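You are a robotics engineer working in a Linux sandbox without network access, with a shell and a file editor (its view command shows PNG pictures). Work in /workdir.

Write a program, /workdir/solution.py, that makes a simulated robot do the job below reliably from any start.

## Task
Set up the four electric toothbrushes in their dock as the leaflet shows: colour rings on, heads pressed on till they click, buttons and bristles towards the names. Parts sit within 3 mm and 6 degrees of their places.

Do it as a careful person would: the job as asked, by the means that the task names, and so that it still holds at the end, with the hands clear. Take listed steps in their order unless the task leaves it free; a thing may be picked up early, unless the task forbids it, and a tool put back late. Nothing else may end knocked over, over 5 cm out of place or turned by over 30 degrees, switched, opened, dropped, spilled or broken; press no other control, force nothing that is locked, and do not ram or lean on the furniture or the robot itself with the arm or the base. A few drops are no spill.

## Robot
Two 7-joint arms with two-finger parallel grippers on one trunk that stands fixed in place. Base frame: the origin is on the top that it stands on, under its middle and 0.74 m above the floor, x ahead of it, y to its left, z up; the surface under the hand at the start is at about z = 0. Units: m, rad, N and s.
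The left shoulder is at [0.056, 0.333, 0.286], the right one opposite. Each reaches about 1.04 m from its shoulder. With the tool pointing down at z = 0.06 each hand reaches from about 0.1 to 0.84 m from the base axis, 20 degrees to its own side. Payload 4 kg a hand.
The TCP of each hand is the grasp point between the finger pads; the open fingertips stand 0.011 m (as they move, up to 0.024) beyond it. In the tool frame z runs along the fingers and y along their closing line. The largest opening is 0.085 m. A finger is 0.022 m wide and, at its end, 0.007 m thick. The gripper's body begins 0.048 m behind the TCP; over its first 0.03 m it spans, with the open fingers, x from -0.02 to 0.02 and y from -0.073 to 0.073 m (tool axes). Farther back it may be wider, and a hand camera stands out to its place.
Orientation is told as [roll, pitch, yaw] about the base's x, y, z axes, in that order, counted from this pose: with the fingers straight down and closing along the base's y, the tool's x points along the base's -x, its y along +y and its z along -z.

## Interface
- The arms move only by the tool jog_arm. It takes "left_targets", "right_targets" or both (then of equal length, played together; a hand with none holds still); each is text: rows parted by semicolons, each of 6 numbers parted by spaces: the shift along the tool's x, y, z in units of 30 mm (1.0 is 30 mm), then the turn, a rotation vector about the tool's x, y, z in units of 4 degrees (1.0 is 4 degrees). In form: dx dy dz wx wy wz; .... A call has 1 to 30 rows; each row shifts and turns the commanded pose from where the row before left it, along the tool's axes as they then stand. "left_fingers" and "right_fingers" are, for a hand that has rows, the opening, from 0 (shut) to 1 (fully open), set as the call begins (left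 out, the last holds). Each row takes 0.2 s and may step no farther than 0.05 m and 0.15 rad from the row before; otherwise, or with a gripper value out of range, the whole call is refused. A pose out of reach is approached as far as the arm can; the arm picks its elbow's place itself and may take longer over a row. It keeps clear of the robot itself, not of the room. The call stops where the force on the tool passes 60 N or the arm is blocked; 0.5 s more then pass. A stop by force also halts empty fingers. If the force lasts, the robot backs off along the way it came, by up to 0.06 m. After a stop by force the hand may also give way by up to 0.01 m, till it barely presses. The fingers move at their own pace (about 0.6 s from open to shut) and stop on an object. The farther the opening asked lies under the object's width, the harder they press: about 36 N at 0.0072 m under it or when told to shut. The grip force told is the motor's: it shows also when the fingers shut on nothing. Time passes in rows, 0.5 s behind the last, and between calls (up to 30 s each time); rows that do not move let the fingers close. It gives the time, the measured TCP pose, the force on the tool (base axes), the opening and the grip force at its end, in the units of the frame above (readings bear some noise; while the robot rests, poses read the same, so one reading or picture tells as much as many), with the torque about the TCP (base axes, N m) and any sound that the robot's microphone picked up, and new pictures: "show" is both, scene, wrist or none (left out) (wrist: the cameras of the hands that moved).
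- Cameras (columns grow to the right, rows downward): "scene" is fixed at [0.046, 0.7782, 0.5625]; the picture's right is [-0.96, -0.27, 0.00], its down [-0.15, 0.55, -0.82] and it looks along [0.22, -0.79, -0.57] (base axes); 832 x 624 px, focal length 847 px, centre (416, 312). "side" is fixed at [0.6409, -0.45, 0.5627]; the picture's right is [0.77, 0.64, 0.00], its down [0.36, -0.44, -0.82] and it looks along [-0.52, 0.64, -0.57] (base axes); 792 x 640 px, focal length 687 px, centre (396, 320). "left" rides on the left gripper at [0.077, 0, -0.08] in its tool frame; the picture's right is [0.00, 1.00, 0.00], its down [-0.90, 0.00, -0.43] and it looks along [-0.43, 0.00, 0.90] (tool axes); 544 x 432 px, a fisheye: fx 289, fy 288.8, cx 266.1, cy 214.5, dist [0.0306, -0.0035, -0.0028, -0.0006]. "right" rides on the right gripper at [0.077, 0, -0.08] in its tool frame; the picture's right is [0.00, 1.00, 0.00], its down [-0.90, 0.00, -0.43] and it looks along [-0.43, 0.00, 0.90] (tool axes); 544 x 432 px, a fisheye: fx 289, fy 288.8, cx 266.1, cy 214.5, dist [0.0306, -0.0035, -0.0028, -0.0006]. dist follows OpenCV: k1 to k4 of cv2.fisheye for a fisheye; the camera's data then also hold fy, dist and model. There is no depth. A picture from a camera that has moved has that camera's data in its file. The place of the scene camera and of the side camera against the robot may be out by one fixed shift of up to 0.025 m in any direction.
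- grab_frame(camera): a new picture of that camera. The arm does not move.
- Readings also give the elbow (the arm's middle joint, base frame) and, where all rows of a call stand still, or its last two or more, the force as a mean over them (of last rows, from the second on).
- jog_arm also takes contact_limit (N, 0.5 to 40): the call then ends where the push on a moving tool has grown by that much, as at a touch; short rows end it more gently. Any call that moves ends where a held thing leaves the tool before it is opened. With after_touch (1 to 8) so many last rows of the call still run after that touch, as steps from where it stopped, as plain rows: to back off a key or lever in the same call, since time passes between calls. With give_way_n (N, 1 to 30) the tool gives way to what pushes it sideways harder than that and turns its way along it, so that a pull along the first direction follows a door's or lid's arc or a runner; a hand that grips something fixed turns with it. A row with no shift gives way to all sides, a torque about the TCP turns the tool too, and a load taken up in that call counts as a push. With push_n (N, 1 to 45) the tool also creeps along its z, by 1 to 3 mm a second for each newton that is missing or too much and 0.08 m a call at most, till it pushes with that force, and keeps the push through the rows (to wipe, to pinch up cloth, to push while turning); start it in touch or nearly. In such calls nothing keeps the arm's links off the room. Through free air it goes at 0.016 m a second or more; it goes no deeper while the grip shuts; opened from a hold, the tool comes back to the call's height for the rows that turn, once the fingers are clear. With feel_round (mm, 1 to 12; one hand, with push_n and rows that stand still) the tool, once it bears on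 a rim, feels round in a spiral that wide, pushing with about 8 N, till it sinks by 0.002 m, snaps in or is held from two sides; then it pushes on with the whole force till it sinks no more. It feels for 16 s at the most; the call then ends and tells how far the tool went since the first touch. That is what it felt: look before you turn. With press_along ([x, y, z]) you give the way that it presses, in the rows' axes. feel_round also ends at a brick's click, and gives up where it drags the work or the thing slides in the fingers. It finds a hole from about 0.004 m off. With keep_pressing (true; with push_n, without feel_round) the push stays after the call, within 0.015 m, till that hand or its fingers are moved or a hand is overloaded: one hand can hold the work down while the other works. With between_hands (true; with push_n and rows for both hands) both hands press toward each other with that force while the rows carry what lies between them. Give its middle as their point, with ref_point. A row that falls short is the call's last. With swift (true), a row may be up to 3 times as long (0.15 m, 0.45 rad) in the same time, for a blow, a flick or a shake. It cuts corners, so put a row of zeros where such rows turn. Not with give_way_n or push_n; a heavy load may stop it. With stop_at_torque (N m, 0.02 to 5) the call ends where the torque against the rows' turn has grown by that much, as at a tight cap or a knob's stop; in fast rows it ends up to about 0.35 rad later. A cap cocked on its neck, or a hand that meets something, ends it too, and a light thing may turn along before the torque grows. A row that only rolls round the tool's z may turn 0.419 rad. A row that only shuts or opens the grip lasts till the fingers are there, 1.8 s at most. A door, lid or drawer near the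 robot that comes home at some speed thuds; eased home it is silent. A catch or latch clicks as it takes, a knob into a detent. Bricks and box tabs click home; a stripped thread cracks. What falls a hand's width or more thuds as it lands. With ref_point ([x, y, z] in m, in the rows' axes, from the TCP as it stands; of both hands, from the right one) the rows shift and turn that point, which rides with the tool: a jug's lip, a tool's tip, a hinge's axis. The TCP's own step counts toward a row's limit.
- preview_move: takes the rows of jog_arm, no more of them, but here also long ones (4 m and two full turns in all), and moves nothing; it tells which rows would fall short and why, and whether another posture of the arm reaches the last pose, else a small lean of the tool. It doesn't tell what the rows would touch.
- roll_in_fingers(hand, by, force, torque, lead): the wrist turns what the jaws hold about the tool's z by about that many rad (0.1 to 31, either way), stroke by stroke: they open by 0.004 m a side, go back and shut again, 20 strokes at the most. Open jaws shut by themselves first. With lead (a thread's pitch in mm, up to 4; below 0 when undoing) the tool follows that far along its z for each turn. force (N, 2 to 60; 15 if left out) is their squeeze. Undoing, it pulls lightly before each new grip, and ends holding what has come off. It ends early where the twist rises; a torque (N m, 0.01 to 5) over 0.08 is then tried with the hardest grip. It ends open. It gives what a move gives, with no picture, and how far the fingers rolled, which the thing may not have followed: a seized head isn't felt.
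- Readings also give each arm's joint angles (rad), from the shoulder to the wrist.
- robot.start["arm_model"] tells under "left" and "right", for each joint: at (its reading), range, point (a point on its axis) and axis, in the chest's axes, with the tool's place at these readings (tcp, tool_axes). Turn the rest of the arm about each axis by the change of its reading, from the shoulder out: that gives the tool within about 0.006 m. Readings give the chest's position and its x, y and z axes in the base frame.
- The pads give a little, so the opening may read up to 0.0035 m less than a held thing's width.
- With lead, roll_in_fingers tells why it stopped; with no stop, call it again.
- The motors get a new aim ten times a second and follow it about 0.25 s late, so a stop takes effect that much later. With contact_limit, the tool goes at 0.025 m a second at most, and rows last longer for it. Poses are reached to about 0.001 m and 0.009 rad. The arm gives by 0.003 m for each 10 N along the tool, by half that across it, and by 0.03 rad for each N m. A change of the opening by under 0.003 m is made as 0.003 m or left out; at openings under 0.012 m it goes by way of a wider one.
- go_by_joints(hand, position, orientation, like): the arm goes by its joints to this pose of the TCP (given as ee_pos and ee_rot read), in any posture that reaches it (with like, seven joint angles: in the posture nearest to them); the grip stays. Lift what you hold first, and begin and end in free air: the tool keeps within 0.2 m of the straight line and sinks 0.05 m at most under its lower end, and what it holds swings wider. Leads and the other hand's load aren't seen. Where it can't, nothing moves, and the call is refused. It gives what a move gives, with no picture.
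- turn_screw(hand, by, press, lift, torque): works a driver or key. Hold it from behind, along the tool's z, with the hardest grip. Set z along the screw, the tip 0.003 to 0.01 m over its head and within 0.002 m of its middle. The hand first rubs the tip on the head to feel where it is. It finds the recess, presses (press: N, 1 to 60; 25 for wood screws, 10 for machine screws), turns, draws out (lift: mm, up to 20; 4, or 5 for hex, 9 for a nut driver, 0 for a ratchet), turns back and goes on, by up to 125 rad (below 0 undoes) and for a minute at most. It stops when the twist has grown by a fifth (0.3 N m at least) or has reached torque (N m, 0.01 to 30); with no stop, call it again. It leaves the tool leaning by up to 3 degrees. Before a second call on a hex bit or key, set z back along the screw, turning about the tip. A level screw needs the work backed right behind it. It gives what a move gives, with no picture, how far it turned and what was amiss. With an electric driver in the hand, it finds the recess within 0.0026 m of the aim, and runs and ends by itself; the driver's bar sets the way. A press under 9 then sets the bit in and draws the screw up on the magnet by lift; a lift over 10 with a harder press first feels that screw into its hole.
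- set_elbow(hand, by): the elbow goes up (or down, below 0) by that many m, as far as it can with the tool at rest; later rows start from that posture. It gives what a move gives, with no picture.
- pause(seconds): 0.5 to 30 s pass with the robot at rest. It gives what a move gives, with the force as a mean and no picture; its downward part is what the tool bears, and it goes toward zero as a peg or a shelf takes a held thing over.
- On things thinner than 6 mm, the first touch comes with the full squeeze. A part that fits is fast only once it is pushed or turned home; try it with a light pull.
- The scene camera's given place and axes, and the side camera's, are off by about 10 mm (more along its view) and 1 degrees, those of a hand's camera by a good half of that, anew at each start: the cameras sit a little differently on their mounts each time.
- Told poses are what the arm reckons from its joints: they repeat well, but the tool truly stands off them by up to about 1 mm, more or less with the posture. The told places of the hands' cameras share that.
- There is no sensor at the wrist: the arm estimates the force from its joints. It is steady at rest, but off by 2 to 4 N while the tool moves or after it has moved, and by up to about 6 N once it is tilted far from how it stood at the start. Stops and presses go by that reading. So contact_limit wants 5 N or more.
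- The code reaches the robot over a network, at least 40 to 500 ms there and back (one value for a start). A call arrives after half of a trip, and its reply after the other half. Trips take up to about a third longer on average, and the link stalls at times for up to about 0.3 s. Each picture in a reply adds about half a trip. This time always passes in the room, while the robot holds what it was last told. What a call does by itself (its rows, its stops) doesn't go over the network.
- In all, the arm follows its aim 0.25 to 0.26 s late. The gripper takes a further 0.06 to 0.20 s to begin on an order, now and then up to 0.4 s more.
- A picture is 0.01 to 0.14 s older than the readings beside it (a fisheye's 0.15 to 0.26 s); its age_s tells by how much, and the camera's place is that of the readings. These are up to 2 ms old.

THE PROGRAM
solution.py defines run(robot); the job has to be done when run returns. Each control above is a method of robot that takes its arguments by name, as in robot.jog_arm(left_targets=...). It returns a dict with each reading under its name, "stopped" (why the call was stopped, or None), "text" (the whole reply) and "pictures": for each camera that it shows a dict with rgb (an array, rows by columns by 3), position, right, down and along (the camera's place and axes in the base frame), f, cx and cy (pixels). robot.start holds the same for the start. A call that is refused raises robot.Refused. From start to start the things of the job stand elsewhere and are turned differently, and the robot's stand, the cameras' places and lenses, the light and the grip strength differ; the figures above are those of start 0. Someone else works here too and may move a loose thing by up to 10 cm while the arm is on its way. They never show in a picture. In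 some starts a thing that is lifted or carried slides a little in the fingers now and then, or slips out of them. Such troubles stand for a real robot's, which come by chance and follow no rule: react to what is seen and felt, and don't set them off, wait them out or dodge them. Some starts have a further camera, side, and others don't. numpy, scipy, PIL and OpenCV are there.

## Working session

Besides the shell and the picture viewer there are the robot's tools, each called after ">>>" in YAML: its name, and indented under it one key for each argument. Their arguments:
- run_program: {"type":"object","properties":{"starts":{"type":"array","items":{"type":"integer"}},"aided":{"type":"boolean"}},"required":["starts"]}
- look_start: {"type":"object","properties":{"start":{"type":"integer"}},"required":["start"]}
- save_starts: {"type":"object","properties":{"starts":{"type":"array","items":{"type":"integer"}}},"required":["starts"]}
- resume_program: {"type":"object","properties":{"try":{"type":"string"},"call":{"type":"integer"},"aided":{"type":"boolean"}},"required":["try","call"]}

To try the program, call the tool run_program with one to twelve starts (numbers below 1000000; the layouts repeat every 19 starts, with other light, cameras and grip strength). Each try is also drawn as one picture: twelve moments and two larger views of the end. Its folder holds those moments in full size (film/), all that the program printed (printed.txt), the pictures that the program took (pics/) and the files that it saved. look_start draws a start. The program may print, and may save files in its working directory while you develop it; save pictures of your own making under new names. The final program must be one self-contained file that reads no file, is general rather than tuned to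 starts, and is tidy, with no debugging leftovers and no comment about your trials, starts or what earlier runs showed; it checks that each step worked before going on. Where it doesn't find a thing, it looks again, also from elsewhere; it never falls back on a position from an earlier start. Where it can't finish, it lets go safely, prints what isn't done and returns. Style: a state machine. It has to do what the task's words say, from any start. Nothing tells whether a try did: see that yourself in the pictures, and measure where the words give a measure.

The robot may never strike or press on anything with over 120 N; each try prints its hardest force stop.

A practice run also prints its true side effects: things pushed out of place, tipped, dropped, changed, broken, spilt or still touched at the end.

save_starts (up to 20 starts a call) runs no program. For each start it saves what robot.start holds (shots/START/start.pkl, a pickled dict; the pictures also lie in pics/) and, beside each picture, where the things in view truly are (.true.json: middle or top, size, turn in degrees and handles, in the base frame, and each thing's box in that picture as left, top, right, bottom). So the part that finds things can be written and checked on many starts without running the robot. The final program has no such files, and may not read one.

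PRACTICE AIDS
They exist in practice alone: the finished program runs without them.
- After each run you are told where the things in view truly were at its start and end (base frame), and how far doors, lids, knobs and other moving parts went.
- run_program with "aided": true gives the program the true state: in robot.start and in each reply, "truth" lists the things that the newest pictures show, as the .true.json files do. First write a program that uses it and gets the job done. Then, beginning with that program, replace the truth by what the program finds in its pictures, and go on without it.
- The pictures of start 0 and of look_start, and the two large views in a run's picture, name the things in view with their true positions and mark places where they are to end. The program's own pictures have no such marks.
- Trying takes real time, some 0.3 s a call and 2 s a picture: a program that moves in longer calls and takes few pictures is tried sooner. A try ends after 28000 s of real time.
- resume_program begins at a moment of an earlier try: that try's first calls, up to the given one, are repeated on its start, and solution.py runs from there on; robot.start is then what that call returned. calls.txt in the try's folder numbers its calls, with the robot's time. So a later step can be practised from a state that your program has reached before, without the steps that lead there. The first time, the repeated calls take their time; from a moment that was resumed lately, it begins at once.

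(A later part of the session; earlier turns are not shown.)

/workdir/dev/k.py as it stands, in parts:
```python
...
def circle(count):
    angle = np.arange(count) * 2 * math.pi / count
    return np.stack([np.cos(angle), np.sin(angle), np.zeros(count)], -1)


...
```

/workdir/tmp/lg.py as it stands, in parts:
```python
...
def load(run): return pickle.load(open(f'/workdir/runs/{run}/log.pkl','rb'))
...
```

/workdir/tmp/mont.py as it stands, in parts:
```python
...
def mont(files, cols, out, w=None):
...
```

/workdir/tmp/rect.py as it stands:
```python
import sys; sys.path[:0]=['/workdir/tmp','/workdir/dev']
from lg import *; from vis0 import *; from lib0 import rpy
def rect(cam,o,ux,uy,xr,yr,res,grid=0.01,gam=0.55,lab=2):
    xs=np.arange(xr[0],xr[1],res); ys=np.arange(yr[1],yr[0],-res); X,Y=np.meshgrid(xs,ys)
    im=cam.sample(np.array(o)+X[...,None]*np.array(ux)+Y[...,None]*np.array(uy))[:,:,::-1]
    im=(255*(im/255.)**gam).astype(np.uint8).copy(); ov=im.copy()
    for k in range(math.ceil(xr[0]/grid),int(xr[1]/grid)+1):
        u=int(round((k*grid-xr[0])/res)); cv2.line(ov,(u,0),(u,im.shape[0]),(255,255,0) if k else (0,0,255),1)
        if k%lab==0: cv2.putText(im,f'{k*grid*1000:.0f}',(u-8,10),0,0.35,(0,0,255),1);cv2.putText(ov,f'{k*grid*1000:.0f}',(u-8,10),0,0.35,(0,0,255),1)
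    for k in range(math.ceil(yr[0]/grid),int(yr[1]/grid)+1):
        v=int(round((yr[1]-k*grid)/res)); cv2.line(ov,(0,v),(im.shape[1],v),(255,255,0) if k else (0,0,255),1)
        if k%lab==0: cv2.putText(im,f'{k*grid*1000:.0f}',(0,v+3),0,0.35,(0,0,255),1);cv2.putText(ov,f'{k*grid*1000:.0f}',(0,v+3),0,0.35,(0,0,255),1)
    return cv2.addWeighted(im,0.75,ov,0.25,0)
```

```bash
cd /workdir; cat src/b_kin.py
```

```text
# ---------------------------------------------------------------- kinematics and clearance

FINGERTIP = 0.024
OPEN = 0.085
JOINT_MARGIN = 0.28
CAMERA_PLACE = np.array([0.077, 0.0, -0.08])
CAMERA_AXES = about_y(-0.4442) @ about_z(math.pi / 2)


def hand_spheres(opening):
    """The gripper as spheres (x, y, z, radius) in the tool's frame, safety margins included."""
    half = opening / 2
    finger = [(x, half + 0.004, 0.020, 0.0055) for x in (-0.007, 0.007)]
    finger += [(x, half + 0.0075, z, 0.010) for x in (-0.004, 0.004) for z in (0.010, 0.0, -0.010)]
    finger += [(x, half + y, -0.023, 0.013) for x in (-0.006, 0.006) for y in (0.010, 0.027)]
    finger += [(0.0, half + 0.029 + (0.033 - half) * s, -0.030 - 0.038 * s, 0.014) for s in (0.2, 0.6, 1.0)]
    finger += [(x, half / 2 + 0.010, -0.040, 0.014) for x in (-0.010, 0.010)]
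    finger += [(0.0, 0.042, -0.080, 0.020), (0.0, 0.018, -0.067, 0.026), (0.066, 0.022, -0.148, 0.034)]
    body = [(0.0, 0.0, -z, 0.050) for z in (0.115, 0.15, 0.19, 0.23, 0.27)]
    body += [(-0.040, 0.0, -0.098, 0.034), (0.083, 0.0, -0.093, 0.029)]
    return np.array(finger + [(x, -y, z, r) for x, y, z, r in finger] + body)


def from_segment(points, start, end):
    along = end - start
    share = np.clip(((points - start) * along).sum(-1) / (along * along).sum(-1), 0, 1)
    return length(points - start - share[..., None] * along)


class Space:
    """What an arm has to keep clear of."""

    def __init__(self):
        self.capsules = []
        self.boxes = []
        self.fields = []

    def add_capsule(self, start, end, radius):
        self.capsules.append([*start, *end, radius])

    def add_box(self, middle, axes, half):
        self.boxes.append((np.asarray(middle), axes, np.asarray(half)))

    def distance(self, points):
        flat = points.reshape(-1, 3)
        parts = [self._distance(flat[i:i + 8000]) for i in range(0, len(flat), 8000)]
        return np.concatenate(parts + [[]]).reshape(points.shape[:-1])

    def _distance(self, points):
        table = np.array(self.capsules)
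        start, along, radius = table[:, :3], table[:, 3:6] - table[:, :3], table[:, 6]
        way = unit(along)
        ahead = points @ way.T - (start * way).sum(1)
        share = np.clip(ahead, 0, length(along))
        square = (points ** 2).sum(1)[:, None] - 2 * points @ start.T + (start ** 2).sum(1)
        nearest = (np.sqrt(np.abs(square - share * (2 * ahead - share))) - radius).min(1)
        for middle, axes, half in self.boxes:
            beyond = np.abs((points - middle) @ axes) - half
            nearest = np.minimum(nearest, length(np.maximum(beyond, 0)) + np.minimum(beyond.max(1), 0))
        for field in self.fields:
            nearest = np.minimum(nearest, field(points))
        return nearest

    def hand_room(self, position, axes, spheres):
        """Least clearance of the hand at each pose; the fingertips may come down to the table."""
        centres = position[..., None, :] + spheres[:, :3] @ inverse(axes)
        over_table = np.where(spheres[:, 2] > -0.015, 1.0, centres[..., 2])
        return (np.minimum(self.distance(centres), over_table) - spheres[:, 3]).min(-1)


class Chain:
    """The seven joints of one arm; every method takes many postures at once."""

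    def __init__(self, start, side):
        model = start["arm_model"][side]
        origin, chest = np.array(start["chest position"]), np.array(start["chest axes"]).T
        self.rest = np.array(model["at"])
        self.low, self.high = np.array(model["range"]).T
        self.points = np.array(model["point"]) @ chest.T + origin
        self.axes = unit(np.array(model["axis"]) @ chest.T)
        self.tcp = chest @ model["tcp"] + origin
        self.tool = turn(turn_of(chest @ np.array(model["tool_axes"]).T))
        self.cross = np.array([np.cross(np.eye(3), axis) for axis in self.axes])
        tip, self.straight_tool, points, axes = self.forward(np.zeros(7))
        self.signs = np.sign(axes[np.arange(7), [2, 1, 2, 1, 2, 1, 2]])
        self.foot = np.append(points[0, :2], 0.0)
        self.shoulder = self.foot + UP * points[1, 2]
        self.upper, self.fore, self.hand = np.diff([*points[[1, 3, 5], 2], tip[2]])

    def forward(self, joints):
        """The tool's position and axes, and the joints' points and axes."""
        change = np.asarray(joints) - self.rest
        rotation = np.broadcast_to(np.eye(3), change.shape[:-1] + (3, 3))
        shift = np.zeros(change.shape[:-1] + (3,))
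        points, axes = [], []
        for i, cross in enumerate(self.cross):
            points.append(rotation @ self.points[i] + shift)
            axes.append(rotation @ self.axes[i])
            angle = change[..., i, None, None]
            rotation = rotation @ (np.eye(3) + np.sin(angle) * cross + (1 - np.cos(angle)) * (cross @ cross))
            shift = points[-1] - rotation @ self.points[i]
        return rotation @ self.tcp + shift, rotation @ self.tool, np.stack(points, -2), np.stack(axes, -2)

    def follow(self, joints, position, axes, rounds=2):
        """The postures reached on going to nearby poses with the least joint motion, and the miss."""
        for _ in range(rounds):
            tip, tool, points, pins = self.forward(joints)
            twist = np.cross(inverse(tool), inverse(axes)).sum(-2) / 2
            miss = np.concatenate([position - tip, twist], -1)
            columns = np.concatenate([np.cross(pins, tip[..., None, :] - points), pins], -1)
            pull = np.linalg.solve(inverse(columns) @ columns + 1e-5 * np.eye(6), miss[..., None])
            joints = joints + np.clip((columns @ pull)[..., 0], -0.5, 0.5)
        return joints, length(miss)

    def slack(self, joints):
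        """Distance from the ends of the joints' ranges, past the margin."""
        return np.minimum(joints - self.low, self.high - joints).min(-1) - JOINT_MARGIN

    def postures(self, position, axes):
        """Elbow-up postures for poses, and for each the number of its pose."""
        swivels = np.radians([-75, -50, -25, 0, 25, 50, 75])
        index, swivel, flip_shoulder, flip_wrist = grid(np.arange(len(position)), swivels, [1, -1], [1, -1]).T
        index = index.astype(int)
        reach = position[index] - self.hand * axes[index, :, 2] - self.shoulder
        span, way = length(reach), unit(reach)
        cosine = np.clip((span ** 2 + self.upper ** 2 - self.fore ** 2) / (2 * span * self.upper), -1, 1)
        aside = unit(np.cross(UP, way))
        bulge = np.cos(swivel)[:, None] * np.cross(way, aside) + np.sin(swivel)[:, None] * aside
        upper = cosine[:, None] * way + np.sqrt(1 - cosine ** 2)[:, None] * bulge
        hinge = np.cross(bulge, way)
        bend = np.arccos(np.clip((unit(reach - self.upper * upper) * upper).sum(-1), -1, 1))
        frame = np.stack([np.cross(hinge, upper), hinge, upper], -1)
        wrist = inverse(frame @ about_y(bend)) @ axes[index] @ self.straight_tool.T
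        joints = np.column_stack([self._angles(frame, flip_shoulder), bend, self._angles(wrist, flip_wrist)])
        joints *= self.signs
        keep = self.slack(joints) > -0.03
        joints, miss = self.follow(joints[keep], position[index[keep]], axes[index[keep]], 3)
        good = (miss < 1e-3) & (self.slack(joints) > 0)
        return joints[good], index[keep][good]

    @staticmethod
    def _angles(matrix, flip):
        """The turns about z, y and z that make up the matrices."""
        return np.column_stack([np.arctan2(flip * matrix[:, 1, 2], flip * matrix[:, 0, 2]),
                                flip * np.arccos(np.clip(matrix[:, 2, 2], -1, 1)),
                                np.arctan2(flip * matrix[:, 2, 1], -flip * matrix[:, 2, 0])])

    def links(self, joints):
        """The arm in one posture as capsules (start, end, radius)."""
        tip, tool, points, pins = self.forward(joints)
        return [(self.foot, self.shoulder, 0.050),
                (self.shoulder - 0.025 * pins[1], self.shoulder + 0.025 * pins[1], 0.056),
                (points[1], points[3], 0.058), (points[3], points[5], 0.055),
                (points[5], tip - 0.1 * tool[:, 2], 0.05),
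                (tip - 0.14 * tool[:, 2] + 0.02 * tool[:, 0], tip - 0.05 * tool[:, 2], 0.085)]

    def arm_room(self, joints, space):
        """Least clearance of the links from the space, and of the hand from its own arm."""
        tip, tool, points, _ = self.forward(joints)
        shoulder, elbow, wrist = (points[..., i, None, :] for i in (1, 3, 5))
        centres = np.concatenate([shoulder + (elbow - shoulder) * np.linspace(0.3, 1, 5)[:, None],
                                  elbow + (wrist - elbow) * np.linspace(0.25, 1, 4)[:, None]], -2)
        radii = np.array([0.075, 0.075, 0.075, 0.075, 0.09, 0.07, 0.065, 0.065, 0.08])
        outside = (np.minimum(space.distance(centres), centres[..., 2] - 0.15) - radii).min(-1)
        hand = np.array([[0, 0, 0.0], [0, 0, -0.06], [0.05, 0, -0.12], [0, 0, -0.14], [0, 0, -0.22]])
        hand = tip[..., None, :] + hand @ inverse(tool)
        own = np.minimum(from_segment(hand, self.foot, self.shoulder), from_segment(hand, shoulder, elbow))
        return np.minimum(outside, (own - [0.095, 0.135, 0.12, 0.115, 0.115]).min(-1))

    def room(self, joints, space, spheres):
        tip, tool, _, _ = self.forward(joints)
        return np.minimum(self.arm_room(joints, space), space.hand_room(tip, tool, spheres))

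    def stations(self, position, axes, rise, space, spheres):
        """For each pose, the cost of working there and the best posture at the top of the way down to it.

        The hand comes straight down by rise. Poses that cannot be served cost infinitely much.
        """
        rise = np.broadcast_to(rise, len(position))
        costs, tops = np.full(len(position), np.inf), np.zeros((len(position), 7))
        shares = np.linspace(0, 1, int(rise.max() / 0.012) + 1)
        room = space.hand_room(position, axes, spheres)
        open_ = np.flatnonzero(room > 0)
        column = position[open_] + (shares[:, None] * rise[open_])[..., None] * UP
        room[open_] = space.hand_room(column, axes[open_], spheres).min(0)
        open_ = np.flatnonzero(room > 0)
        if not len(open_):
            return costs, tops
        joints, index = self.postures(position[open_], axes[open_])
        index = open_[index]
        slack, arm = np.full(len(index), np.inf), np.full(len(index), np.inf)
        for share in np.linspace(0, 1, math.ceil(rise.max() / 0.06) + 1):
            joints, miss = self.follow(joints, position[index] + np.outer(share * rise[index], UP), axes[index])
            slack = np.minimum(slack, self.slack(joints))
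            arm = np.minimum(arm, self.arm_room(joints, space))
            keep = (slack > 0) & (arm > 0) & (miss < 0.02)
            joints, index, slack, arm = joints[keep], index[keep], slack[keep], arm[keep]
        elbow = self.forward(joints)[2][:, 3, 2]
        cost = (2.5 * np.exp(-room[index] / 0.006) + 1.5 * np.exp(-arm / 0.025) + np.exp(-slack / 0.15)
                + 2.0 * np.maximum(0.6 - elbow, 0) + 0.25 * (np.abs(joints[:, 2]) + np.abs(joints[:, 4])))
        for i in np.argsort(-cost):
            costs[index[i]], tops[index[i]] = cost[i], joints[i]
        return costs, tops

    def route(self, start, goal, space, spheres):
        """Postures from start to goal that are joined by clear straight lines in joint space."""
        need = min(0.008, self.room(np.array([start, goal]), space, spheres).min() - 0.003)

        def clear(a, b):
            line = np.linspace(a, b, int(np.abs(b - a).max() / 0.05) + 2)
            return all(self.room(part, space, spheres).min() > need for part in (line[::5], line))

        if clear(start, goal):
            return [start, goal]
        rng = np.random.default_rng(0)
        vias = start + rng.uniform(0, 1, (1500, 1)) * (goal - start)
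        vias += rng.normal(size=vias.shape) * rng.uniform(0.1, 0.9, (len(vias), 1))
        vias = np.concatenate([vias] + [self._raised(end) for end in (start, goal)])
        vias = vias[self.slack(vias) > -0.15]
        vias = vias[self.room(vias, space, spheres) > 0.015]
        vias = vias[np.argsort(length(vias - start) + length(vias - goal))]
        from_start, to_goal = [], []
        for via in vias[:250]:
            first, second = clear(start, via), clear(via, goal)
            if first and second:
                return [start, via, goal]
            from_start += [via] * first
            to_goal += [via] * second
        for a in from_start[:15]:
            for b in to_goal[:15]:
                if clear(a, b):
                    return [start, a, b, goal]
        raise Trouble("no clear way for the arm")

    def _raised(self, joints):
        """Postures with the tool straight above where it is in the given one."""
        tip, tool, _, _ = self.forward(joints)
        found = [joints]
        for height in (0.04, 0.08, 0.12, 0.16):
            found.append(self.follow(found[-1], tip + height * UP, tool)[0])
        return np.array(found[1:])
```

```bash
cd /workdir; cat src/c_hand.py src/d_view.py dev/harness.py dev/vis0.py; cat solution.py
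```

```text
# ---------------------------------------------------------------- motion

class Dropped(Trouble):
    """The held part has left the fingers."""


class Hand:
    """One arm with its gripper and camera."""

    def __init__(self, robot, side):
        self.robot, self.side = robot, side
        self.chain = Chain(robot.start, side)
        self.mount = np.zeros(6)
        self.offsets = []
        self.note(robot.start)
        self.aim = self.pose
        self.asked = self.opening

    def note(self, reply):
        """Takes in the readings of a reply; poses are told in the frame that the camera's place is told in."""
        read = {key[len(self.side) + 1:]: value for key, value in reply.items() if key.startswith(self.side + "_")}
        self.joints = np.array(read["joint angles"])
        self.opening = read["width"]
        self.force = np.array(read.get("mean force", read["force"]))
        position = np.array(read["ee_pos"])
        axes = Rotation.from_euler("xyz", read["ee_rot"]).as_matrix() @ TOOL_DOWN
        picture = reply.get("pictures", {}).get(self.side)
        if picture is not None:
            self.view = View(picture, self)
            seen_position, seen_axes = self.view.tool
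            self.offsets.append([*(seen_position - position), *turn_of(seen_axes @ axes.T)])
        offset = np.median(self.offsets[-9:], 0) if self.offsets else np.zeros(6)
        self.pose = position + offset[:3], turn(offset[3:]) @ axes
        self.reply = reply
        return reply

    def _rows(self, position, axes, step):
        start, start_axes = self.aim
        spin = turn_of(start_axes.T @ axes)
        count = max(1, math.ceil(length(position - start) / step), math.ceil(length(spin) / min(0.14, 6 * step)))
        shifts = [(start_axes @ turn(spin * i / count)).T @ (position - start) / count for i in range(count)]
        return [[*shift / 0.03, *np.degrees(spin / count) / 4] for shift in shifts]

    @staticmethod
    def _text(rows):
        return "; ".join(" ".join(f"{value:.5f}" for value in row) for row in rows)

    def _jog(self, rows, **options):
        try:
            reply = self.robot.jog_arm(**{self.side + "_targets": self._text(rows)}, **options)
        except self.robot.Refused as refusal:
            raise Trouble(f"the move was refused: {refusal}") from None
        return self.note(reply)

    def can_reach(self, position, axes):
        rows = self._text(self._rows(position, axes, 0.045))
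        return "fall short" not in self.robot.preview_move(**{self.side + "_targets": rows})["text"]

    def glide(self, position, axes, step=0.04, touch=None, look=False):
        """Goes straight to a pose. With touch, ends at that force and tells whether it did."""
        rows = self._rows(position, axes, step) + [[0] * 6] * (3 if look else 0)
        for i in range(0, len(rows), 30):
            options = {"contact_limit": touch} if touch else {}
            if look and i + 30 >= len(rows):
                options["show"] = "wrist"
            stopped = self._jog(rows[i:i + 30], **options)["stopped"]
            if stopped:
                self.aim = self.pose
                if touch and "force" in stopped:
                    return True
                raise (Trouble if "force" in stopped or "block" in stopped else Dropped)(stopped)
        astray = length(self.pose[0] - position) > 0.002 or length(turn_of(self.pose[1].T @ axes)) > 0.02
        self.aim = self.pose if astray else (position, axes)
        return False

    def look(self):
        self._jog([[0] * 6] * 2, show="wrist")
        return self.view

    def fingers(self, opening):
        self.asked = opening
        self._jog([[0] * 6], **{self.side + "_fingers": min(1.0, opening / OPEN)})

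    def travel(self, goal, space, spheres):
        """Goes to a posture by a clear way."""
        stops = self.chain.route(self.joints, goal, space, spheres)
        for start, end in zip(stops, stops[1:]):
            for joints in self._legs(start, end):
                position, axes, _, _ = self.chain.forward(joints)
                angles = Rotation.from_matrix(axes @ TOOL_DOWN).as_euler("xyz")
                try:
                    reply = self.robot.go_by_joints(hand=self.side, position=position.tolist(),
                                                    orientation=angles.tolist(), like=joints.tolist())
                except self.robot.Refused as refusal:
                    raise Trouble(f"the way was refused: {refusal}") from None
                self.note(reply)
                self.aim = self.pose
                if reply["stopped"]:
                    raise (Trouble if "force" in reply["stopped"] else Dropped)(reply["stopped"])

    def _legs(self, start, end):
        """Cuts a line in joint space into legs along which the tool goes nearly straight."""
        tips = self.chain.forward(np.linspace(start, end, 13))[0]
        sags = min(tips[0, 2], tips[-1, 2]) - tips[:, 2].min() > 0.02
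        if length(tips - np.linspace(tips[0], tips[-1], 13)).max() < 0.1 and not sags:
            return [end]
        return self._legs(start, (start + end) / 2) + self._legs((start + end) / 2, end)


# ---------------------------------------------------------------- pictures

class View:
    """One picture of a hand's camera, with the place that it was taken from."""

    def __init__(self, picture, hand):
        self.hand = hand
        self.rgb = np.asarray(picture["rgb"])
        self.opening = hand.opening
        self.told_place = np.array(picture["position"], float)
        self.told_axes = turn(turn_of(np.array([picture["right"], picture["down"], picture["along"]], float).T))
        self.focal = np.array([picture["f"], picture.get("fy", picture["f"])])
        self.centre = np.array([picture["cx"], picture["cy"]])
        self.bend = np.append(np.asarray(picture["dist"], float)[::-1], 1.0)
        axes = self.told_axes @ CAMERA_AXES.T
        self.tool = self.told_place - axes @ CAMERA_PLACE, axes
import pickle, time, copy
class Tap:
    """Logs calls and replies (dev only)."""
    def __init__(s,robot):
        s._r=robot; s.start=robot.start; s.Refused=robot.Refused; s.truth=robot.start.get('truth'); s._f=open('tap.pkl','wb'); s.n=0; s.spent={}
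        s._put('start',{},robot.start)
    def _put(s,name,kw,o):
        if isinstance(o,dict):
            o=dict(o); o['pictures']={c:{k:v for k,v in p.items() if k!='rgb'} for c,p in o.get('pictures',{}).items()}
        pickle.dump((s.n,name,kw,o),s._f); s._f.flush()
    def __getattr__(s,name):
        def f(**kw):
            s.n+=1; t=time.time()
            try: o=getattr(s._r,name)(**kw)
            except s._r.Refused as e: s._put(name,kw,str(e)); raise
            k=name+('+pic' if o.get('pictures') else ''); a=s.spent.setdefault(k,[0,0]); a[0]+=1; a[1]=round(a[1]+time.time()-t,1)
            if o.get('pictures') and 'truth' in o: s.truth=o['truth']
            s._put(name,kw,o); return o
        return f
import numpy as np, cv2, math
from scipy.spatial.transform import Rotation as Rot
from scipy.ndimage import map_coordinates
class Cam:
    def __init__(s,pic,corr=None):
        s.pic=pic; s.rgb=pic['rgb']
        A=np.array([pic['right'],pic['down'],pic['along']],float).T
        U,_,V=np.linalg.svd(A); s.R0=U@V; s.c0=np.array(pic['position'],float)
        s.fx=pic['f']; s.fy=pic.get('fy',pic['f']); s.cx=pic['cx']; s.cy=pic['cy']
        s.k=pic.get('dist'); s.fish=pic.get('model')=='fisheye'
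        s.set(np.zeros(6) if corr is None else corr)
    def set(s,corr):
        s.c=s.c0+s.R0@corr[:3]; s.R=s.R0@Rot.from_rotvec(corr[3:6]).as_matrix(); return s
    def proj(s,P):
        Q=(np.asarray(P,float)-s.c)@s.R
        x,y,z=Q[...,0],Q[...,1],Q[...,2]
        if s.fish:
            r=np.hypot(x,y)+1e-12; t=np.arctan2(r,z); t2=t*t; k=s.k
            g=t*(1+t2*(k[0]+t2*(k[1]+t2*(k[2]+t2*k[3]))))/r
        else: g=1/z
        return np.stack([s.cx+s.fx*g*x,s.cy+s.fy*g*y],-1)
    def ray(s,uv):
        uv=np.asarray(uv,float); x=(uv[...,0]-s.cx)/s.fx; y=(uv[...,1]-s.cy)/s.fy
        if s.fish:
            d=np.hypot(x,y)+1e-12; t=d.copy(); k=s.k
            for _ in range(8):
                t2=t*t; t=d/(1+t2*(k[0]+t2*(k[1]+t2*(k[2]+t2*k[3]))))
            v=np.stack([np.sin(t)*x/d,np.sin(t)*y/d,np.cos(t)],-1)
        else:
            v=np.stack([x,y,np.ones_like(x)],-1); v/=np.linalg.norm(v,axis=-1,keepdims=True)
        return v@s.R.T
    def onz(s,uv,z):
        v=s.ray(uv); return s.c+v*((z-s.c[2])/v[...,2])[...,None]
    def sample(s,P,img=None):
        uv=s.proj(P).astype(np.float32)
        return cv2.remap(s.rgb if img is None else img,uv[...,0],uv[...,1],cv2.INTER_CUBIC)
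def ortho(cam,c,yaw,z,w,h,res):
    xs=(np.arange(int(w/res))-(int(w/res)-1)/2)*res; ys=-(np.arange(int(h/res))-(int(h/res)-1)/2)*res
    X,Y=np.meshgrid(xs,ys); ca,sa=math.cos(yaw),math.sin(yaw)
    return cam.sample(np.stack([c[0]+ca*X-sa*Y,c[1]+sa*X+ca*Y,np.full_like(X,z)],-1))
def edge(img,uv,n,L,sign=None):
    ts=np.arange(-L,L+0.01,0.25)
    pts=uv[:,None]+n[:,None]*ts[None,:,None]
    v=cv2.remap(img,pts[...,0].astype(np.float32),pts[...,1].astype(np.float32),cv2.INTER_CUBIC)
    g=v[:,4:]-v[:,:-4]; tg=ts[2:-2]
    g=(np.linalg.norm(g,axis=-1) if g.ndim==3 else np.abs(g)) if sign is None else g*np.asarray(sign).reshape(-1,1)
    i=np.clip(g.argmax(1),1,g.shape[1]-2); r=np.arange(len(g))
    a,b,c=g[r,i-1],g[r,i],g[r,i+1]
    off=np.clip(0.5*(a-c)/np.minimum(a-2*b+c,-1e-6),-1,1)
    return tg[i]+0.25*off,b
import sys,re
sys.path.insert(0,'/workdir/dev')
from k import *
from harness import Tap
def run(robot):
    robot=Tap(robot); np.set_printoptions(precision=3,suppress=True,linewidth=200)
    L,R=Hand(robot,'left'),Hand(robot,'right')
    def space(other):
        sp=Space()
        for l in other.chain.links(other.joints): sp.add_capsule(*l)
        sp.add_capsule([0,0,0.09],[-0.17,0,0.8],0.018); sp.add_box([0.2,-0.25,0],np.eye(3),[0.05,0.1,0.01]); sp.add_box([0.7,0,0],np.eye(3),[0.2,0.8,0.28])
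        return sp
    def to(h,o,p,ax):
        c,top=h.chain.stations(np.array([p]),ax[None],0.02,space(o),hand_spheres(h.opening)); assert np.isfinite(c[0])
        h.travel(top[0],space(o),hand_spheres(h.opening)); h.glide(np.array(p),ax)
    L.glide(L.pose[0]+[0,0,0.1],L.pose[1]); R.glide(R.pose[0]+[0,0,0.1],R.pose[1])
    L.travel(np.array([-2.3,0.1,0,1.6,0,1.4,0]),space(R),hand_spheres(0.085))
    def probe(tag,p0,p1,ax):
        rows=R._rows(np.array(p0),ax,0.5); n=len(rows); aim=R.aim; R.aim=(np.array(p0),ax); r2=R._rows(np.array(p1),ax,5); R.aim=aim
        t=robot.preview_move(right_targets=R._text(rows+r2))['text']
        m=re.search(r'short by ([\d.]+) m and ([\d.]+)',t)
        if not m: print(tag,'free'); return
        d=float(m.group(1)); p=np.array(p1)+unit(np.array(p0)-p1)*d
        S=hand_spheres(R.opening); c=p+S[:,:3]@ax.T; dd=space(L).distance(c)-S[:,3]
        print(tag,'short',d,m.group(2),'model room %.0f'%(dd.min()*1000),S[dd.argmin()],t[28:90])
    R.fingers(0.045)
    for yaw,pitch in((135,45),(315,-45),(135,20),(315,-20),(135,0),(45,0)):
        ax=tool_axes(math.radians(yaw),math.radians(pitch)); u=np.array([0.707,-0.707,0]); B=np.array([0.06,0.33,0])
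        to(R,L,B+u*0.27+UP*0.3,ax)
        for z in (0.05,0.125,0.2,0.28,0.36):
            probe(f'base y{yaw} p{pitch} z{z}',B+u*0.27+UP*z,B+UP*z,ax)
    for yaw,pitch in((180,30),(0,-30),(180,0),(90,0)):
        ax=tool_axes(math.radians(yaw),math.radians(pitch)); u=np.array([1,0,0]); B=np.array([0,0,0])
        to(R,L,B+u*0.27+UP*0.3,ax)
        for z in (0.026,0.07,0.125,0.25):
            probe(f'mast y{yaw} p{pitch} z{z}',B+u*0.27+UP*z,B+UP*z+[-0.05,0,0],ax)
    print(robot.spent)
```

```bash
cd /workdir; cat tmp/mont.py tmp/lg.py tmp/cal.py; ls shots/0 shots/0/pics; cat shots/0/pics/000_scene.true.json | head -c 3000
```

```text
import cv2, numpy as np, sys
def mont(files, cols, out, w=None):
    ims=[cv2.imread(f) if isinstance(f,str) else f for f in files]
    if w: ims=[cv2.resize(i,(w,int(i.shape[0]*w/i.shape[1])),interpolation=cv2.INTER_AREA if w<i.shape[1] else cv2.INTER_CUBIC) for i in ims]
    H=max(i.shape[0] for i in ims); W=max(i.shape[1] for i in ims)
    rows=(len(ims)+cols-1)//cols
    M=np.zeros((rows*H,cols*W,3),np.uint8)
    for k,i in enumerate(ims):
        M[(k//cols)*H:(k//cols)*H+i.shape[0],(k%cols)*W:(k%cols)*W+i.shape[1]]=i
    cv2.imwrite(out,M)
if __name__=='__main__':
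    mont(sys.argv[4:],int(sys.argv[2]),sys.argv[1],int(sys.argv[3]) or None)
import pickle,sys,cv2,numpy as np
sys.path.insert(0,'/workdir/tmp')
from mont import mont
def load(run): return pickle.load(open(f'/workdir/runs/{run}/log.pkl','rb'))
def show(L,idx,cols,out='/workdir/tmp/a.png',w=None):
    ims=[]
    for i in idx:
        im=L[i]['rgb'][:,:,::-1].copy()
        cv2.putText(im,f"{i} {L[i].get('tag','')}",(5,15),0,0.5,(0,255,255),1); ims.append(im)
    mont(ims,cols,out,w)
def crop(L,i,x0,y0,x1,y1,k):
    return cv2.resize(L[i]['rgb'][y0:y1,x0:x1,::-1],None,fx=k,fy=k,interpolation=cv2.INTER_CUBIC)
if __name__=='__main__':
    L=load(sys.argv[1]); print(len(L))
    idx=eval(sys.argv[2]) if len(sys.argv)>2 else range(len(L))
    show(L,idx,int(sys.argv[3]) if len(sys.argv)>3 else 3,w=int(sys.argv[4]) if len(sys.argv)>4 else None)
import sys; sys.path[:0]=['/workdir/tmp','/workdir/dev']
from rect import *; from lib0 import Rz,Ry
from scipy.optimize import least_squares
a=np.linspace(0,2*np.pi,32,endpoint=False); U=np.stack([np.cos(a),np.sin(a),0*a],1)
def dockpts(d,g=0):
    P=[]
    for k in range(4):
        s=np.array([(k-1.5)*0.06,0.008,0.0335])
        P+=[s+U*(0.0186+g),s+U*(0.0139+g),np.array([(k-1.5)*0.06-0.014,-0.028,0.02])+U*(0.0047+g)]
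    return np.concatenate(P)@Rz(d[2]).T+[d[0],d[1],0]
kind=np.tile(np.repeat([0,1,2],32),4)
def calib(pics,dock,fix=0.0005,Ls=(8,6,4,3,2,2),verbose=True):
    cams=[Cam(p) for p in pics]; gs=[cv2.GaussianBlur(c.rgb.astype(np.float32),(0,0),0.6) for c in cams]
    x=np.r_[np.zeros(6),dock]; x0=x.copy()
    for L_ in Ls:
        obs=[]
        for c,g in zip(cams,gs):
            c.set(x[:6]); uv=c.proj(dockpts(x[6:])); n=c.proj(dockpts(x[6:],0.0005))-uv
            t=(np.roll(uv.reshape(-1,32,2),1,1)-np.roll(uv.reshape(-1,32,2),-1,1)).reshape(-1,2); nn=np.stack([t[:,1],-t[:,0]],1); nn*=np.sign((nn*n).sum(1))[:,None]; n=nn/np.linalg.norm(nn,axis=1)[:,None]
            o,s=edge(g.mean(2),uv,n,L_,np.where(kind==0,-1,1)); o2,s2=edge(g,uv,n,L_); o=np.where(kind==2,o2,o); s=np.where(kind==2,s2,s)
            ok=(s>8)&(uv[:,0]>5)&(uv[:,0]<539)&(uv[:,1]>5)&(uv[:,1]<330)
            obs.append((ok,uv+n*o[:,None],n))
        def f(z):
            P=dockpts(z[6:])
            return np.concatenate([((c.set(z[:6]).proj(P)-m)*n).sum(1)[ok] for c,(ok,m,n) in zip(cams,obs)]+[(z-x0)/np.r_[[0.01]*3,[0.02]*3,fix,fix,fix*10]])
        r=least_squares(f,x,loss='soft_l1' if L_>3 else 'cauchy',f_scale=0.3,x_scale=0.001); x=r.x
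    if verbose: print(np.round(x*1000,1),np.median(abs(r.fun)))
    return x
shots/0:
pics
start.pkl

shots/0/pics:
000_left.json
000_left.png
000_left.true.json
000_right.json
000_right.png
000_right.true.json
000_scene.json
000_scene.png
000_scene.true.json
000_side.json
000_side.png
000_side.true.json
{"time_s": 0.0, "things": [{"name": "toothbrush dock", "centre": [0.289, 0.225, 0.017], "size": [0.255, 0.09, 0.034], "yaw": -171.0, "tilt": 0, "foot_top_z": [0.0, 0.034], "box": [172, 365, 443, 453]}, {"name": "black toothbrush handle", "centre": [0.152, 0.419, 0.085], "size": [0.027, 0.027, 0.17], "yaw": -41.0, "tilt": 0, "foot_top_z": [0.0, 0.17], "box": [365, 455, 407, 624]}, {"name": "red brush ring", "centre": [0.183, -0.172, 0.004], "size": [0.018, 0.017, 0.008], "yaw": 162.0, "tilt": 0, "foot_top_z": [0.0, 0.008]}, {"name": "white toothbrush handle", "centre": [0.328, 0.351, 0.085], "size": [0.027, 0.027, 0.17], "yaw": -123.0, "tilt": 0, "foot_top_z": [0.0, 0.17], "box": [177, 344, 229, 513]}, {"name": "purple brush ring", "centre": [0.242, 0.081, 0.004], "size": [0.018, 0.017, 0.008], "yaw": 161.0, "tilt": 0, "foot_top_z": [0.0, 0.008], "box": [390, 329, 406, 344]}, {"name": "pink toothbrush handle", "centre": [0.151, 0.335, 0.085], "size": [0.027, 0.027, 0.17], "yaw": -19.0, "tilt": 0, "foot_top_z": [0.0, 0.17], "box": [401, 376, 437, 547]}, {"name": "yellow brush ring", "centre": [0.298, -0.219, 0.004], "size": [0.018, 0.017, 0.008], "yaw": 1.0, "tilt": 0, "foot_top_z": [0.0, 0.008], "box": [415, 199, 428, 210]}, {"name": "green toothbrush handle", "centre": [0.38, 0.344, 0.085], "size": [0.027, 0.027, 0.17], "yaw": -80.0, "tilt": 0, "foot_top_z": [0.0, 0.17], "box": [122, 327, 178, 495]}, {"name": "blue brush ring", "centre": [0.303, 0.082, 0.004], "size": [0.018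, 0.017, 0.008], "yaw": 50.0, "tilt": 0, "foot_top_z": [0.0, 0.008], "box": [337, 320, 353, 335]}, {"name": "fresh brush head", "centre": [0.197, 0.012, 0.05], "size": [0.014, 0.018, 0.077], "yaw": -81.0, "tilt": 0, "foot_top_z": [0.012, 0.089], "box": [446, 243, 465, 306]}, {"name": "fresh brush head", "centre": [0.203, -0.028, 0.05], "size": [0.014, 0.018, 0.077], "yaw": -81.0, "tilt": 0, "foot_top_z": [0.012, 0.089], "box": [454, 225, 468, 286]}, {"name": "fresh brush head", "centre": [0.209, -0.067, 0.05], "size": [0.014, 0.018, 0.077], "yaw": -81.0, "tilt": 0, "foot_top_z": [0.012, 0.089], "box": [457, 208, 470, 267]}, {"name": "fresh brush head", "centre": [0.215, -0.107, 0.05], "size": [0.014, 0.018, 0.077], "yaw": -81.0, "tilt": 0, "foot_top_z": [0.012, 0.089], "box": [459, 192, 472, 249]}, {"name": "brush head holder", "centre": [0.208, -0.047, 0.014], "size": [0.17, 0.05, 0.028], "yaw": -81.0, "tilt": 0, "foot_top_z": [0.0, 0.028], "box": [429, 239, 478, 323]}, {"name": "leaflet", "centre": [0.594, 0.145, 0.133], "size": [0.42, 0.193, 0.265], "yaw": -91.0, "tilt": 0, "foot_top_z": [0.0, 0.265], "box": [0, 23, 241, 465]}]}
```

View /workdir/start0/pics/000_scene.png

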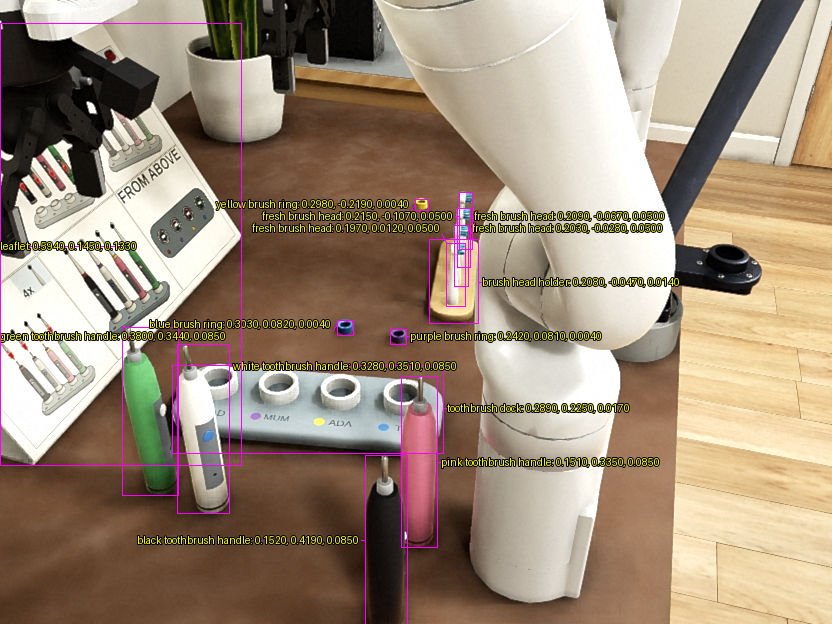

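View /workdir/start0/pics/000_right.png

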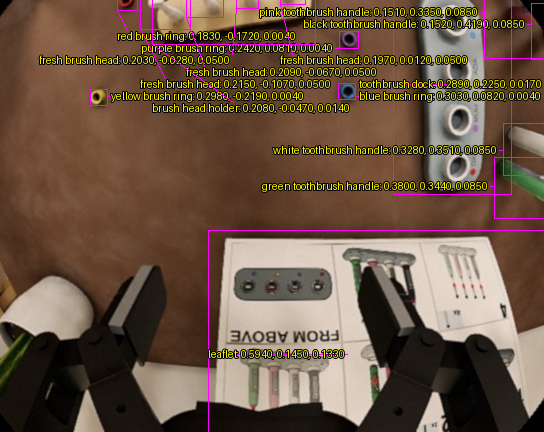

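```bash
cd /workdir; cat > dev/lay.py <<'EOF'
import json,glob,pickle,numpy as np
def truth(s):
    T={}; heads=[]
    for f in sorted(glob.glob(f'/workdir/shots/{s}/pics/*.true.json')):
        th=json.load(open(f))['things']
        for t in th:
            if t['name']=='fresh brush head':
                if not any(np.linalg.norm(np.array(h['centre'])-t['centre'])<0.005 for h in heads): heads.append(t)
            else: T[t['name']]=t
    T['heads']=heads
    return T
def start(s): return pickle.load(open(f'/workdir/shots/{s}/start.pkl','rb'))
EOF
cat > tmp/plotlay.py <<'EOF'
import sys; sys.path[:0]=['/workdir/dev','/workdir/tmp']
from lay import *; import cv2,math
from mont import mont
COL=dict(black=(0,0,0),white=(160,160,160),pink=(180,120,255),green=(0,180,0),red=(0,0,255),purple=(180,0,150),yellow=(0,200,220),blue=(255,80,0))
def P(x,y): return (int((0.85-y)*230),int((0.85-x)*230))
ims=[]
for s in range(19):
    T=truth(s); st=start(s); im=np.full((250,390,3),255,np.uint8)
    def box(t,c):
        a=math.radians(t['yaw']); R=np.array([[math.cos(a),-math.sin(a)],[math.sin(a),math.cos(a)]])
        pts=np.array([[1,1],[1,-1],[-1,-1],[-1,1]])*np.array(t['size'][:2])/2@R.T+t['centre'][:2]
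        cv2.polylines(im,[np.array([P(*p) for p in pts])],True,c,1); cv2.line(im,P(*pts[1]),P(*pts[2]),c,2)
    for n,t in T.items():
        if n=='heads':
            for h in t: cv2.circle(im,P(*h['centre'][:2]),2,(200,200,0),-1)
        elif 'handle' in n: cv2.circle(im,P(*t['centre'][:2]),4,COL[n.split()[0]],-1)
        elif 'ring' in n: cv2.circle(im,P(*t['centre'][:2]),3,COL[n.split()[0]],1)
        else: box(t,(90,90,90) if n!='leaflet' else (0,120,200))
    for y in (0.33,-0.33,0): cv2.circle(im,P(0.06 if y else 0,y),10,(0,0,0),1)
    for h in ('left','right'): cv2.drawMarker(im,P(*st[h+'_ee_pos'][:2]),(0,0,255),cv2.MARKER_CROSS,8)
    cv2.putText(im,f"{s} n={len(T)-1+len(T['heads'])} {'side' if 'side' in st['pictures'] else ''}",(5,15),0,0.5,(0,0,0)); cv2.rectangle(im,(0,0),(389,249),(0,0,0))
    ims.append(im)
mont(ims,4,'/workdir/tmp/a.png')
EOF
python tmp/plotlay.py
```

```text
Traceback (most recent call last):
  File "/workdir/tmp/plotlay.py", line 18, in <module>
    else: box(t,(90,90,90) if n!='leaflet' else (0,120,200))
          ~~~^^^^^^^^^^^^^^^^^^^^^^^^^^^^^^^^^^^^^^^^^^^^^^^
  File "/workdir/tmp/plotlay.py", line 10, in box
    a=math.radians(t['yaw']); R=np.array([[math.cos(a),-math.sin(a)],[math.sin(a),math.cos(a)]])
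                   ~^^^^^^^
KeyError: 'yaw'
```

View /workdir/tmp/a.png

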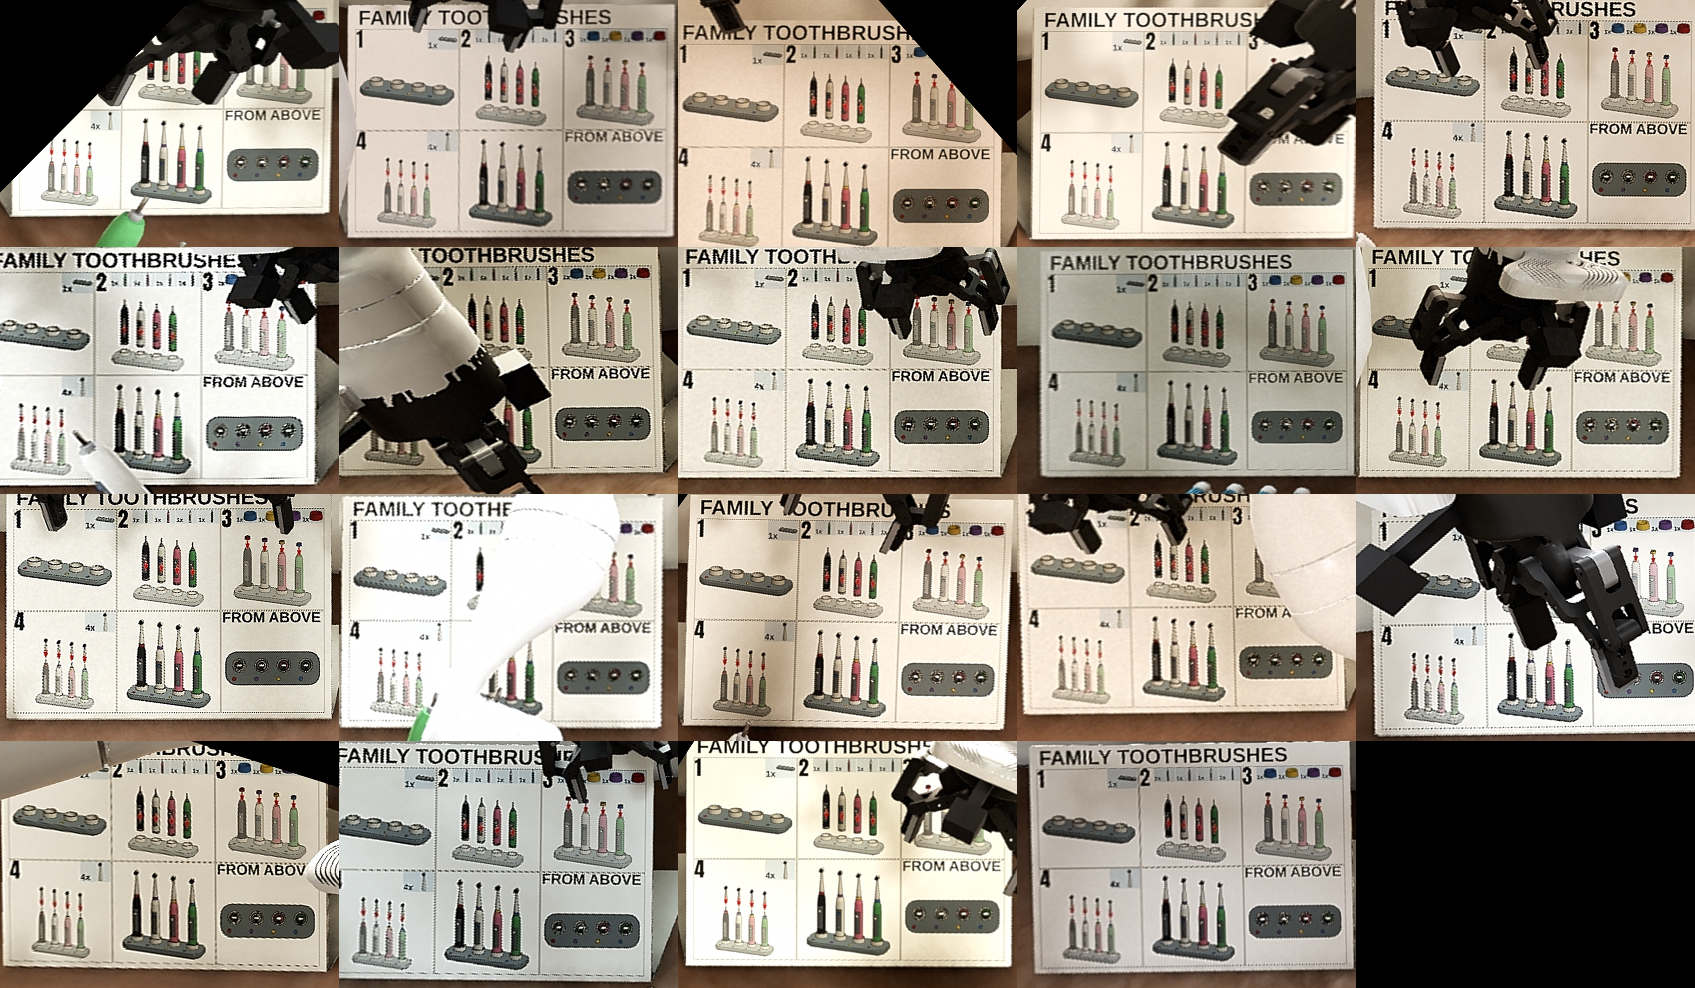

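```bash
cd /workdir; python - <<'EOF'
import sys; sys.path[:0]=['/workdir/dev']
from lay import *
seen=set()
for s in range(19):
    for n,t in truth(s).items():
        if n!='heads' and ('yaw' not in t or n not in seen): print(s,n,{k:v for k,v in t.items() if k!='name'} if 'yaw' not in t else ''); seen.add(n)
EOF
sed -i "s/else: box(t,/elif 'yaw' not in t: cv2.circle(im,P(*t['centre'][:2]),12,(0,120,0),1)\n        else: box(t,/" tmp/plotlay.py; python tmp/plotlay.py
```

```text
0 toothbrush dock 
0 black toothbrush handle 
0 red brush ring 
0 white toothbrush handle 
0 purple brush ring 
0 pink toothbrush handle 
0 yellow brush ring 
0 green toothbrush handle 
0 blue brush ring 
0 brush head holder 
0 leaflet 
1 snake plant 
3 ninth socket switch {'centre': [0.809, -0.355, 0.287], 'handles': [[0.806, -0.355, 0.28]], 'moves': 'turns', 'axis': [0.0, -1.0, 0.0], 'pivot': [0.81, -0.355, 0.287], 'now': -7.0, 'shut_open': [-7.0, 7.0], 'box': [245, 132, 252, 144]}
5 tenth socket switch {'centre': [0.709, -0.185, 0.287], 'handles': [[0.708, -0.185, 0.279]], 'moves': 'turns', 'axis': [0.0, -1.0, 0.0], 'pivot': [0.71, -0.185, 0.287], 'now': 7.0, 'shut_open': [-7.0, 7.0]}
7 ninth socket switch {'centre': [0.809, -0.255, 0.287], 'handles': [[0.806, -0.255, 0.28]], 'moves': 'turns', 'axis': [0.0, -1.0, 0.0], 'pivot': [0.81, -0.255, 0.287], 'now': -7.0, 'shut_open': [-7.0, 7.0]}
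9 tenth socket switch {'centre': [0.809, -0.485, 0.287], 'handles': [[0.808, -0.485, 0.279]], 'moves': 'turns', 'axis': [0.0, -1.0, 0.0], 'pivot': [0.81, -0.485, 0.287], 'now': 7.0, 'shut_open': [-7.0, 7.0]}
10 ninth socket switch {'centre': [0.759, -0.305, 0.287], 'handles': [[0.756, -0.305, 0.28]], 'moves': 'turns', 'axis': [0.0, -1.0, 0.0], 'pivot': [0.76, -0.305, 0.287], 'now': -7.0, 'shut_open': [-7.0, 7.0]}
11 ninth socket switch {'centre': [0.759, -0.405, 0.287], 'handles': [[0.756, -0.405, 0.28]], 'moves': 'turns', 'axis': [0.0, -1.0, 0.0], 'pivot': [0.76, -0.405, 0.287], 'now': -7.0, 'shut_open': [-7.0, 7.0], 'box': [334, 131, 340, 142]}
11 tenth socket switch {'centre': [0.759, -0.435, 0.287], 'handles': [[0.758, -0.435, 0.279]], 'moves': 'turns', 'axis': [0.0, -1.0, 0.0], 'pivot': [0.76, -0.435, 0.287], 'now': 7.0, 'shut_open': [-7.0, 7.0], 'box': [343, 128, 350, 138]}
13 ninth socket switch {'centre': [0.709, -0.355, 0.287], 'handles': [[0.706, -0.355, 0.28]], 'moves': 'turns', 'axis': [0.0, -1.0, 0.0], 'pivot': [0.71, -0.355, 0.287], 'now': -7.0, 'shut_open': [-7.0, 7.0]}
15 tenth socket switch {'centre': [0.809, -0.385, 0.287], 'handles': [[0.808, -0.385, 0.279]], 'moves': 'turns', 'axis': [0.0, -1.0, 0.0], 'pivot': [0.81, -0.385, 0.287], 'now': 7.0, 'shut_open': [-7.0, 7.0]}
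16 ninth socket switch {'centre': [0.809, -0.305, 0.287], 'handles': [[0.806, -0.305, 0.28]], 'moves': 'turns', 'axis': [0.0, -1.0, 0.0], 'pivot': [0.81, -0.305, 0.287], 'now': -7.0, 'shut_open': [-7.0, 7.0]}
```

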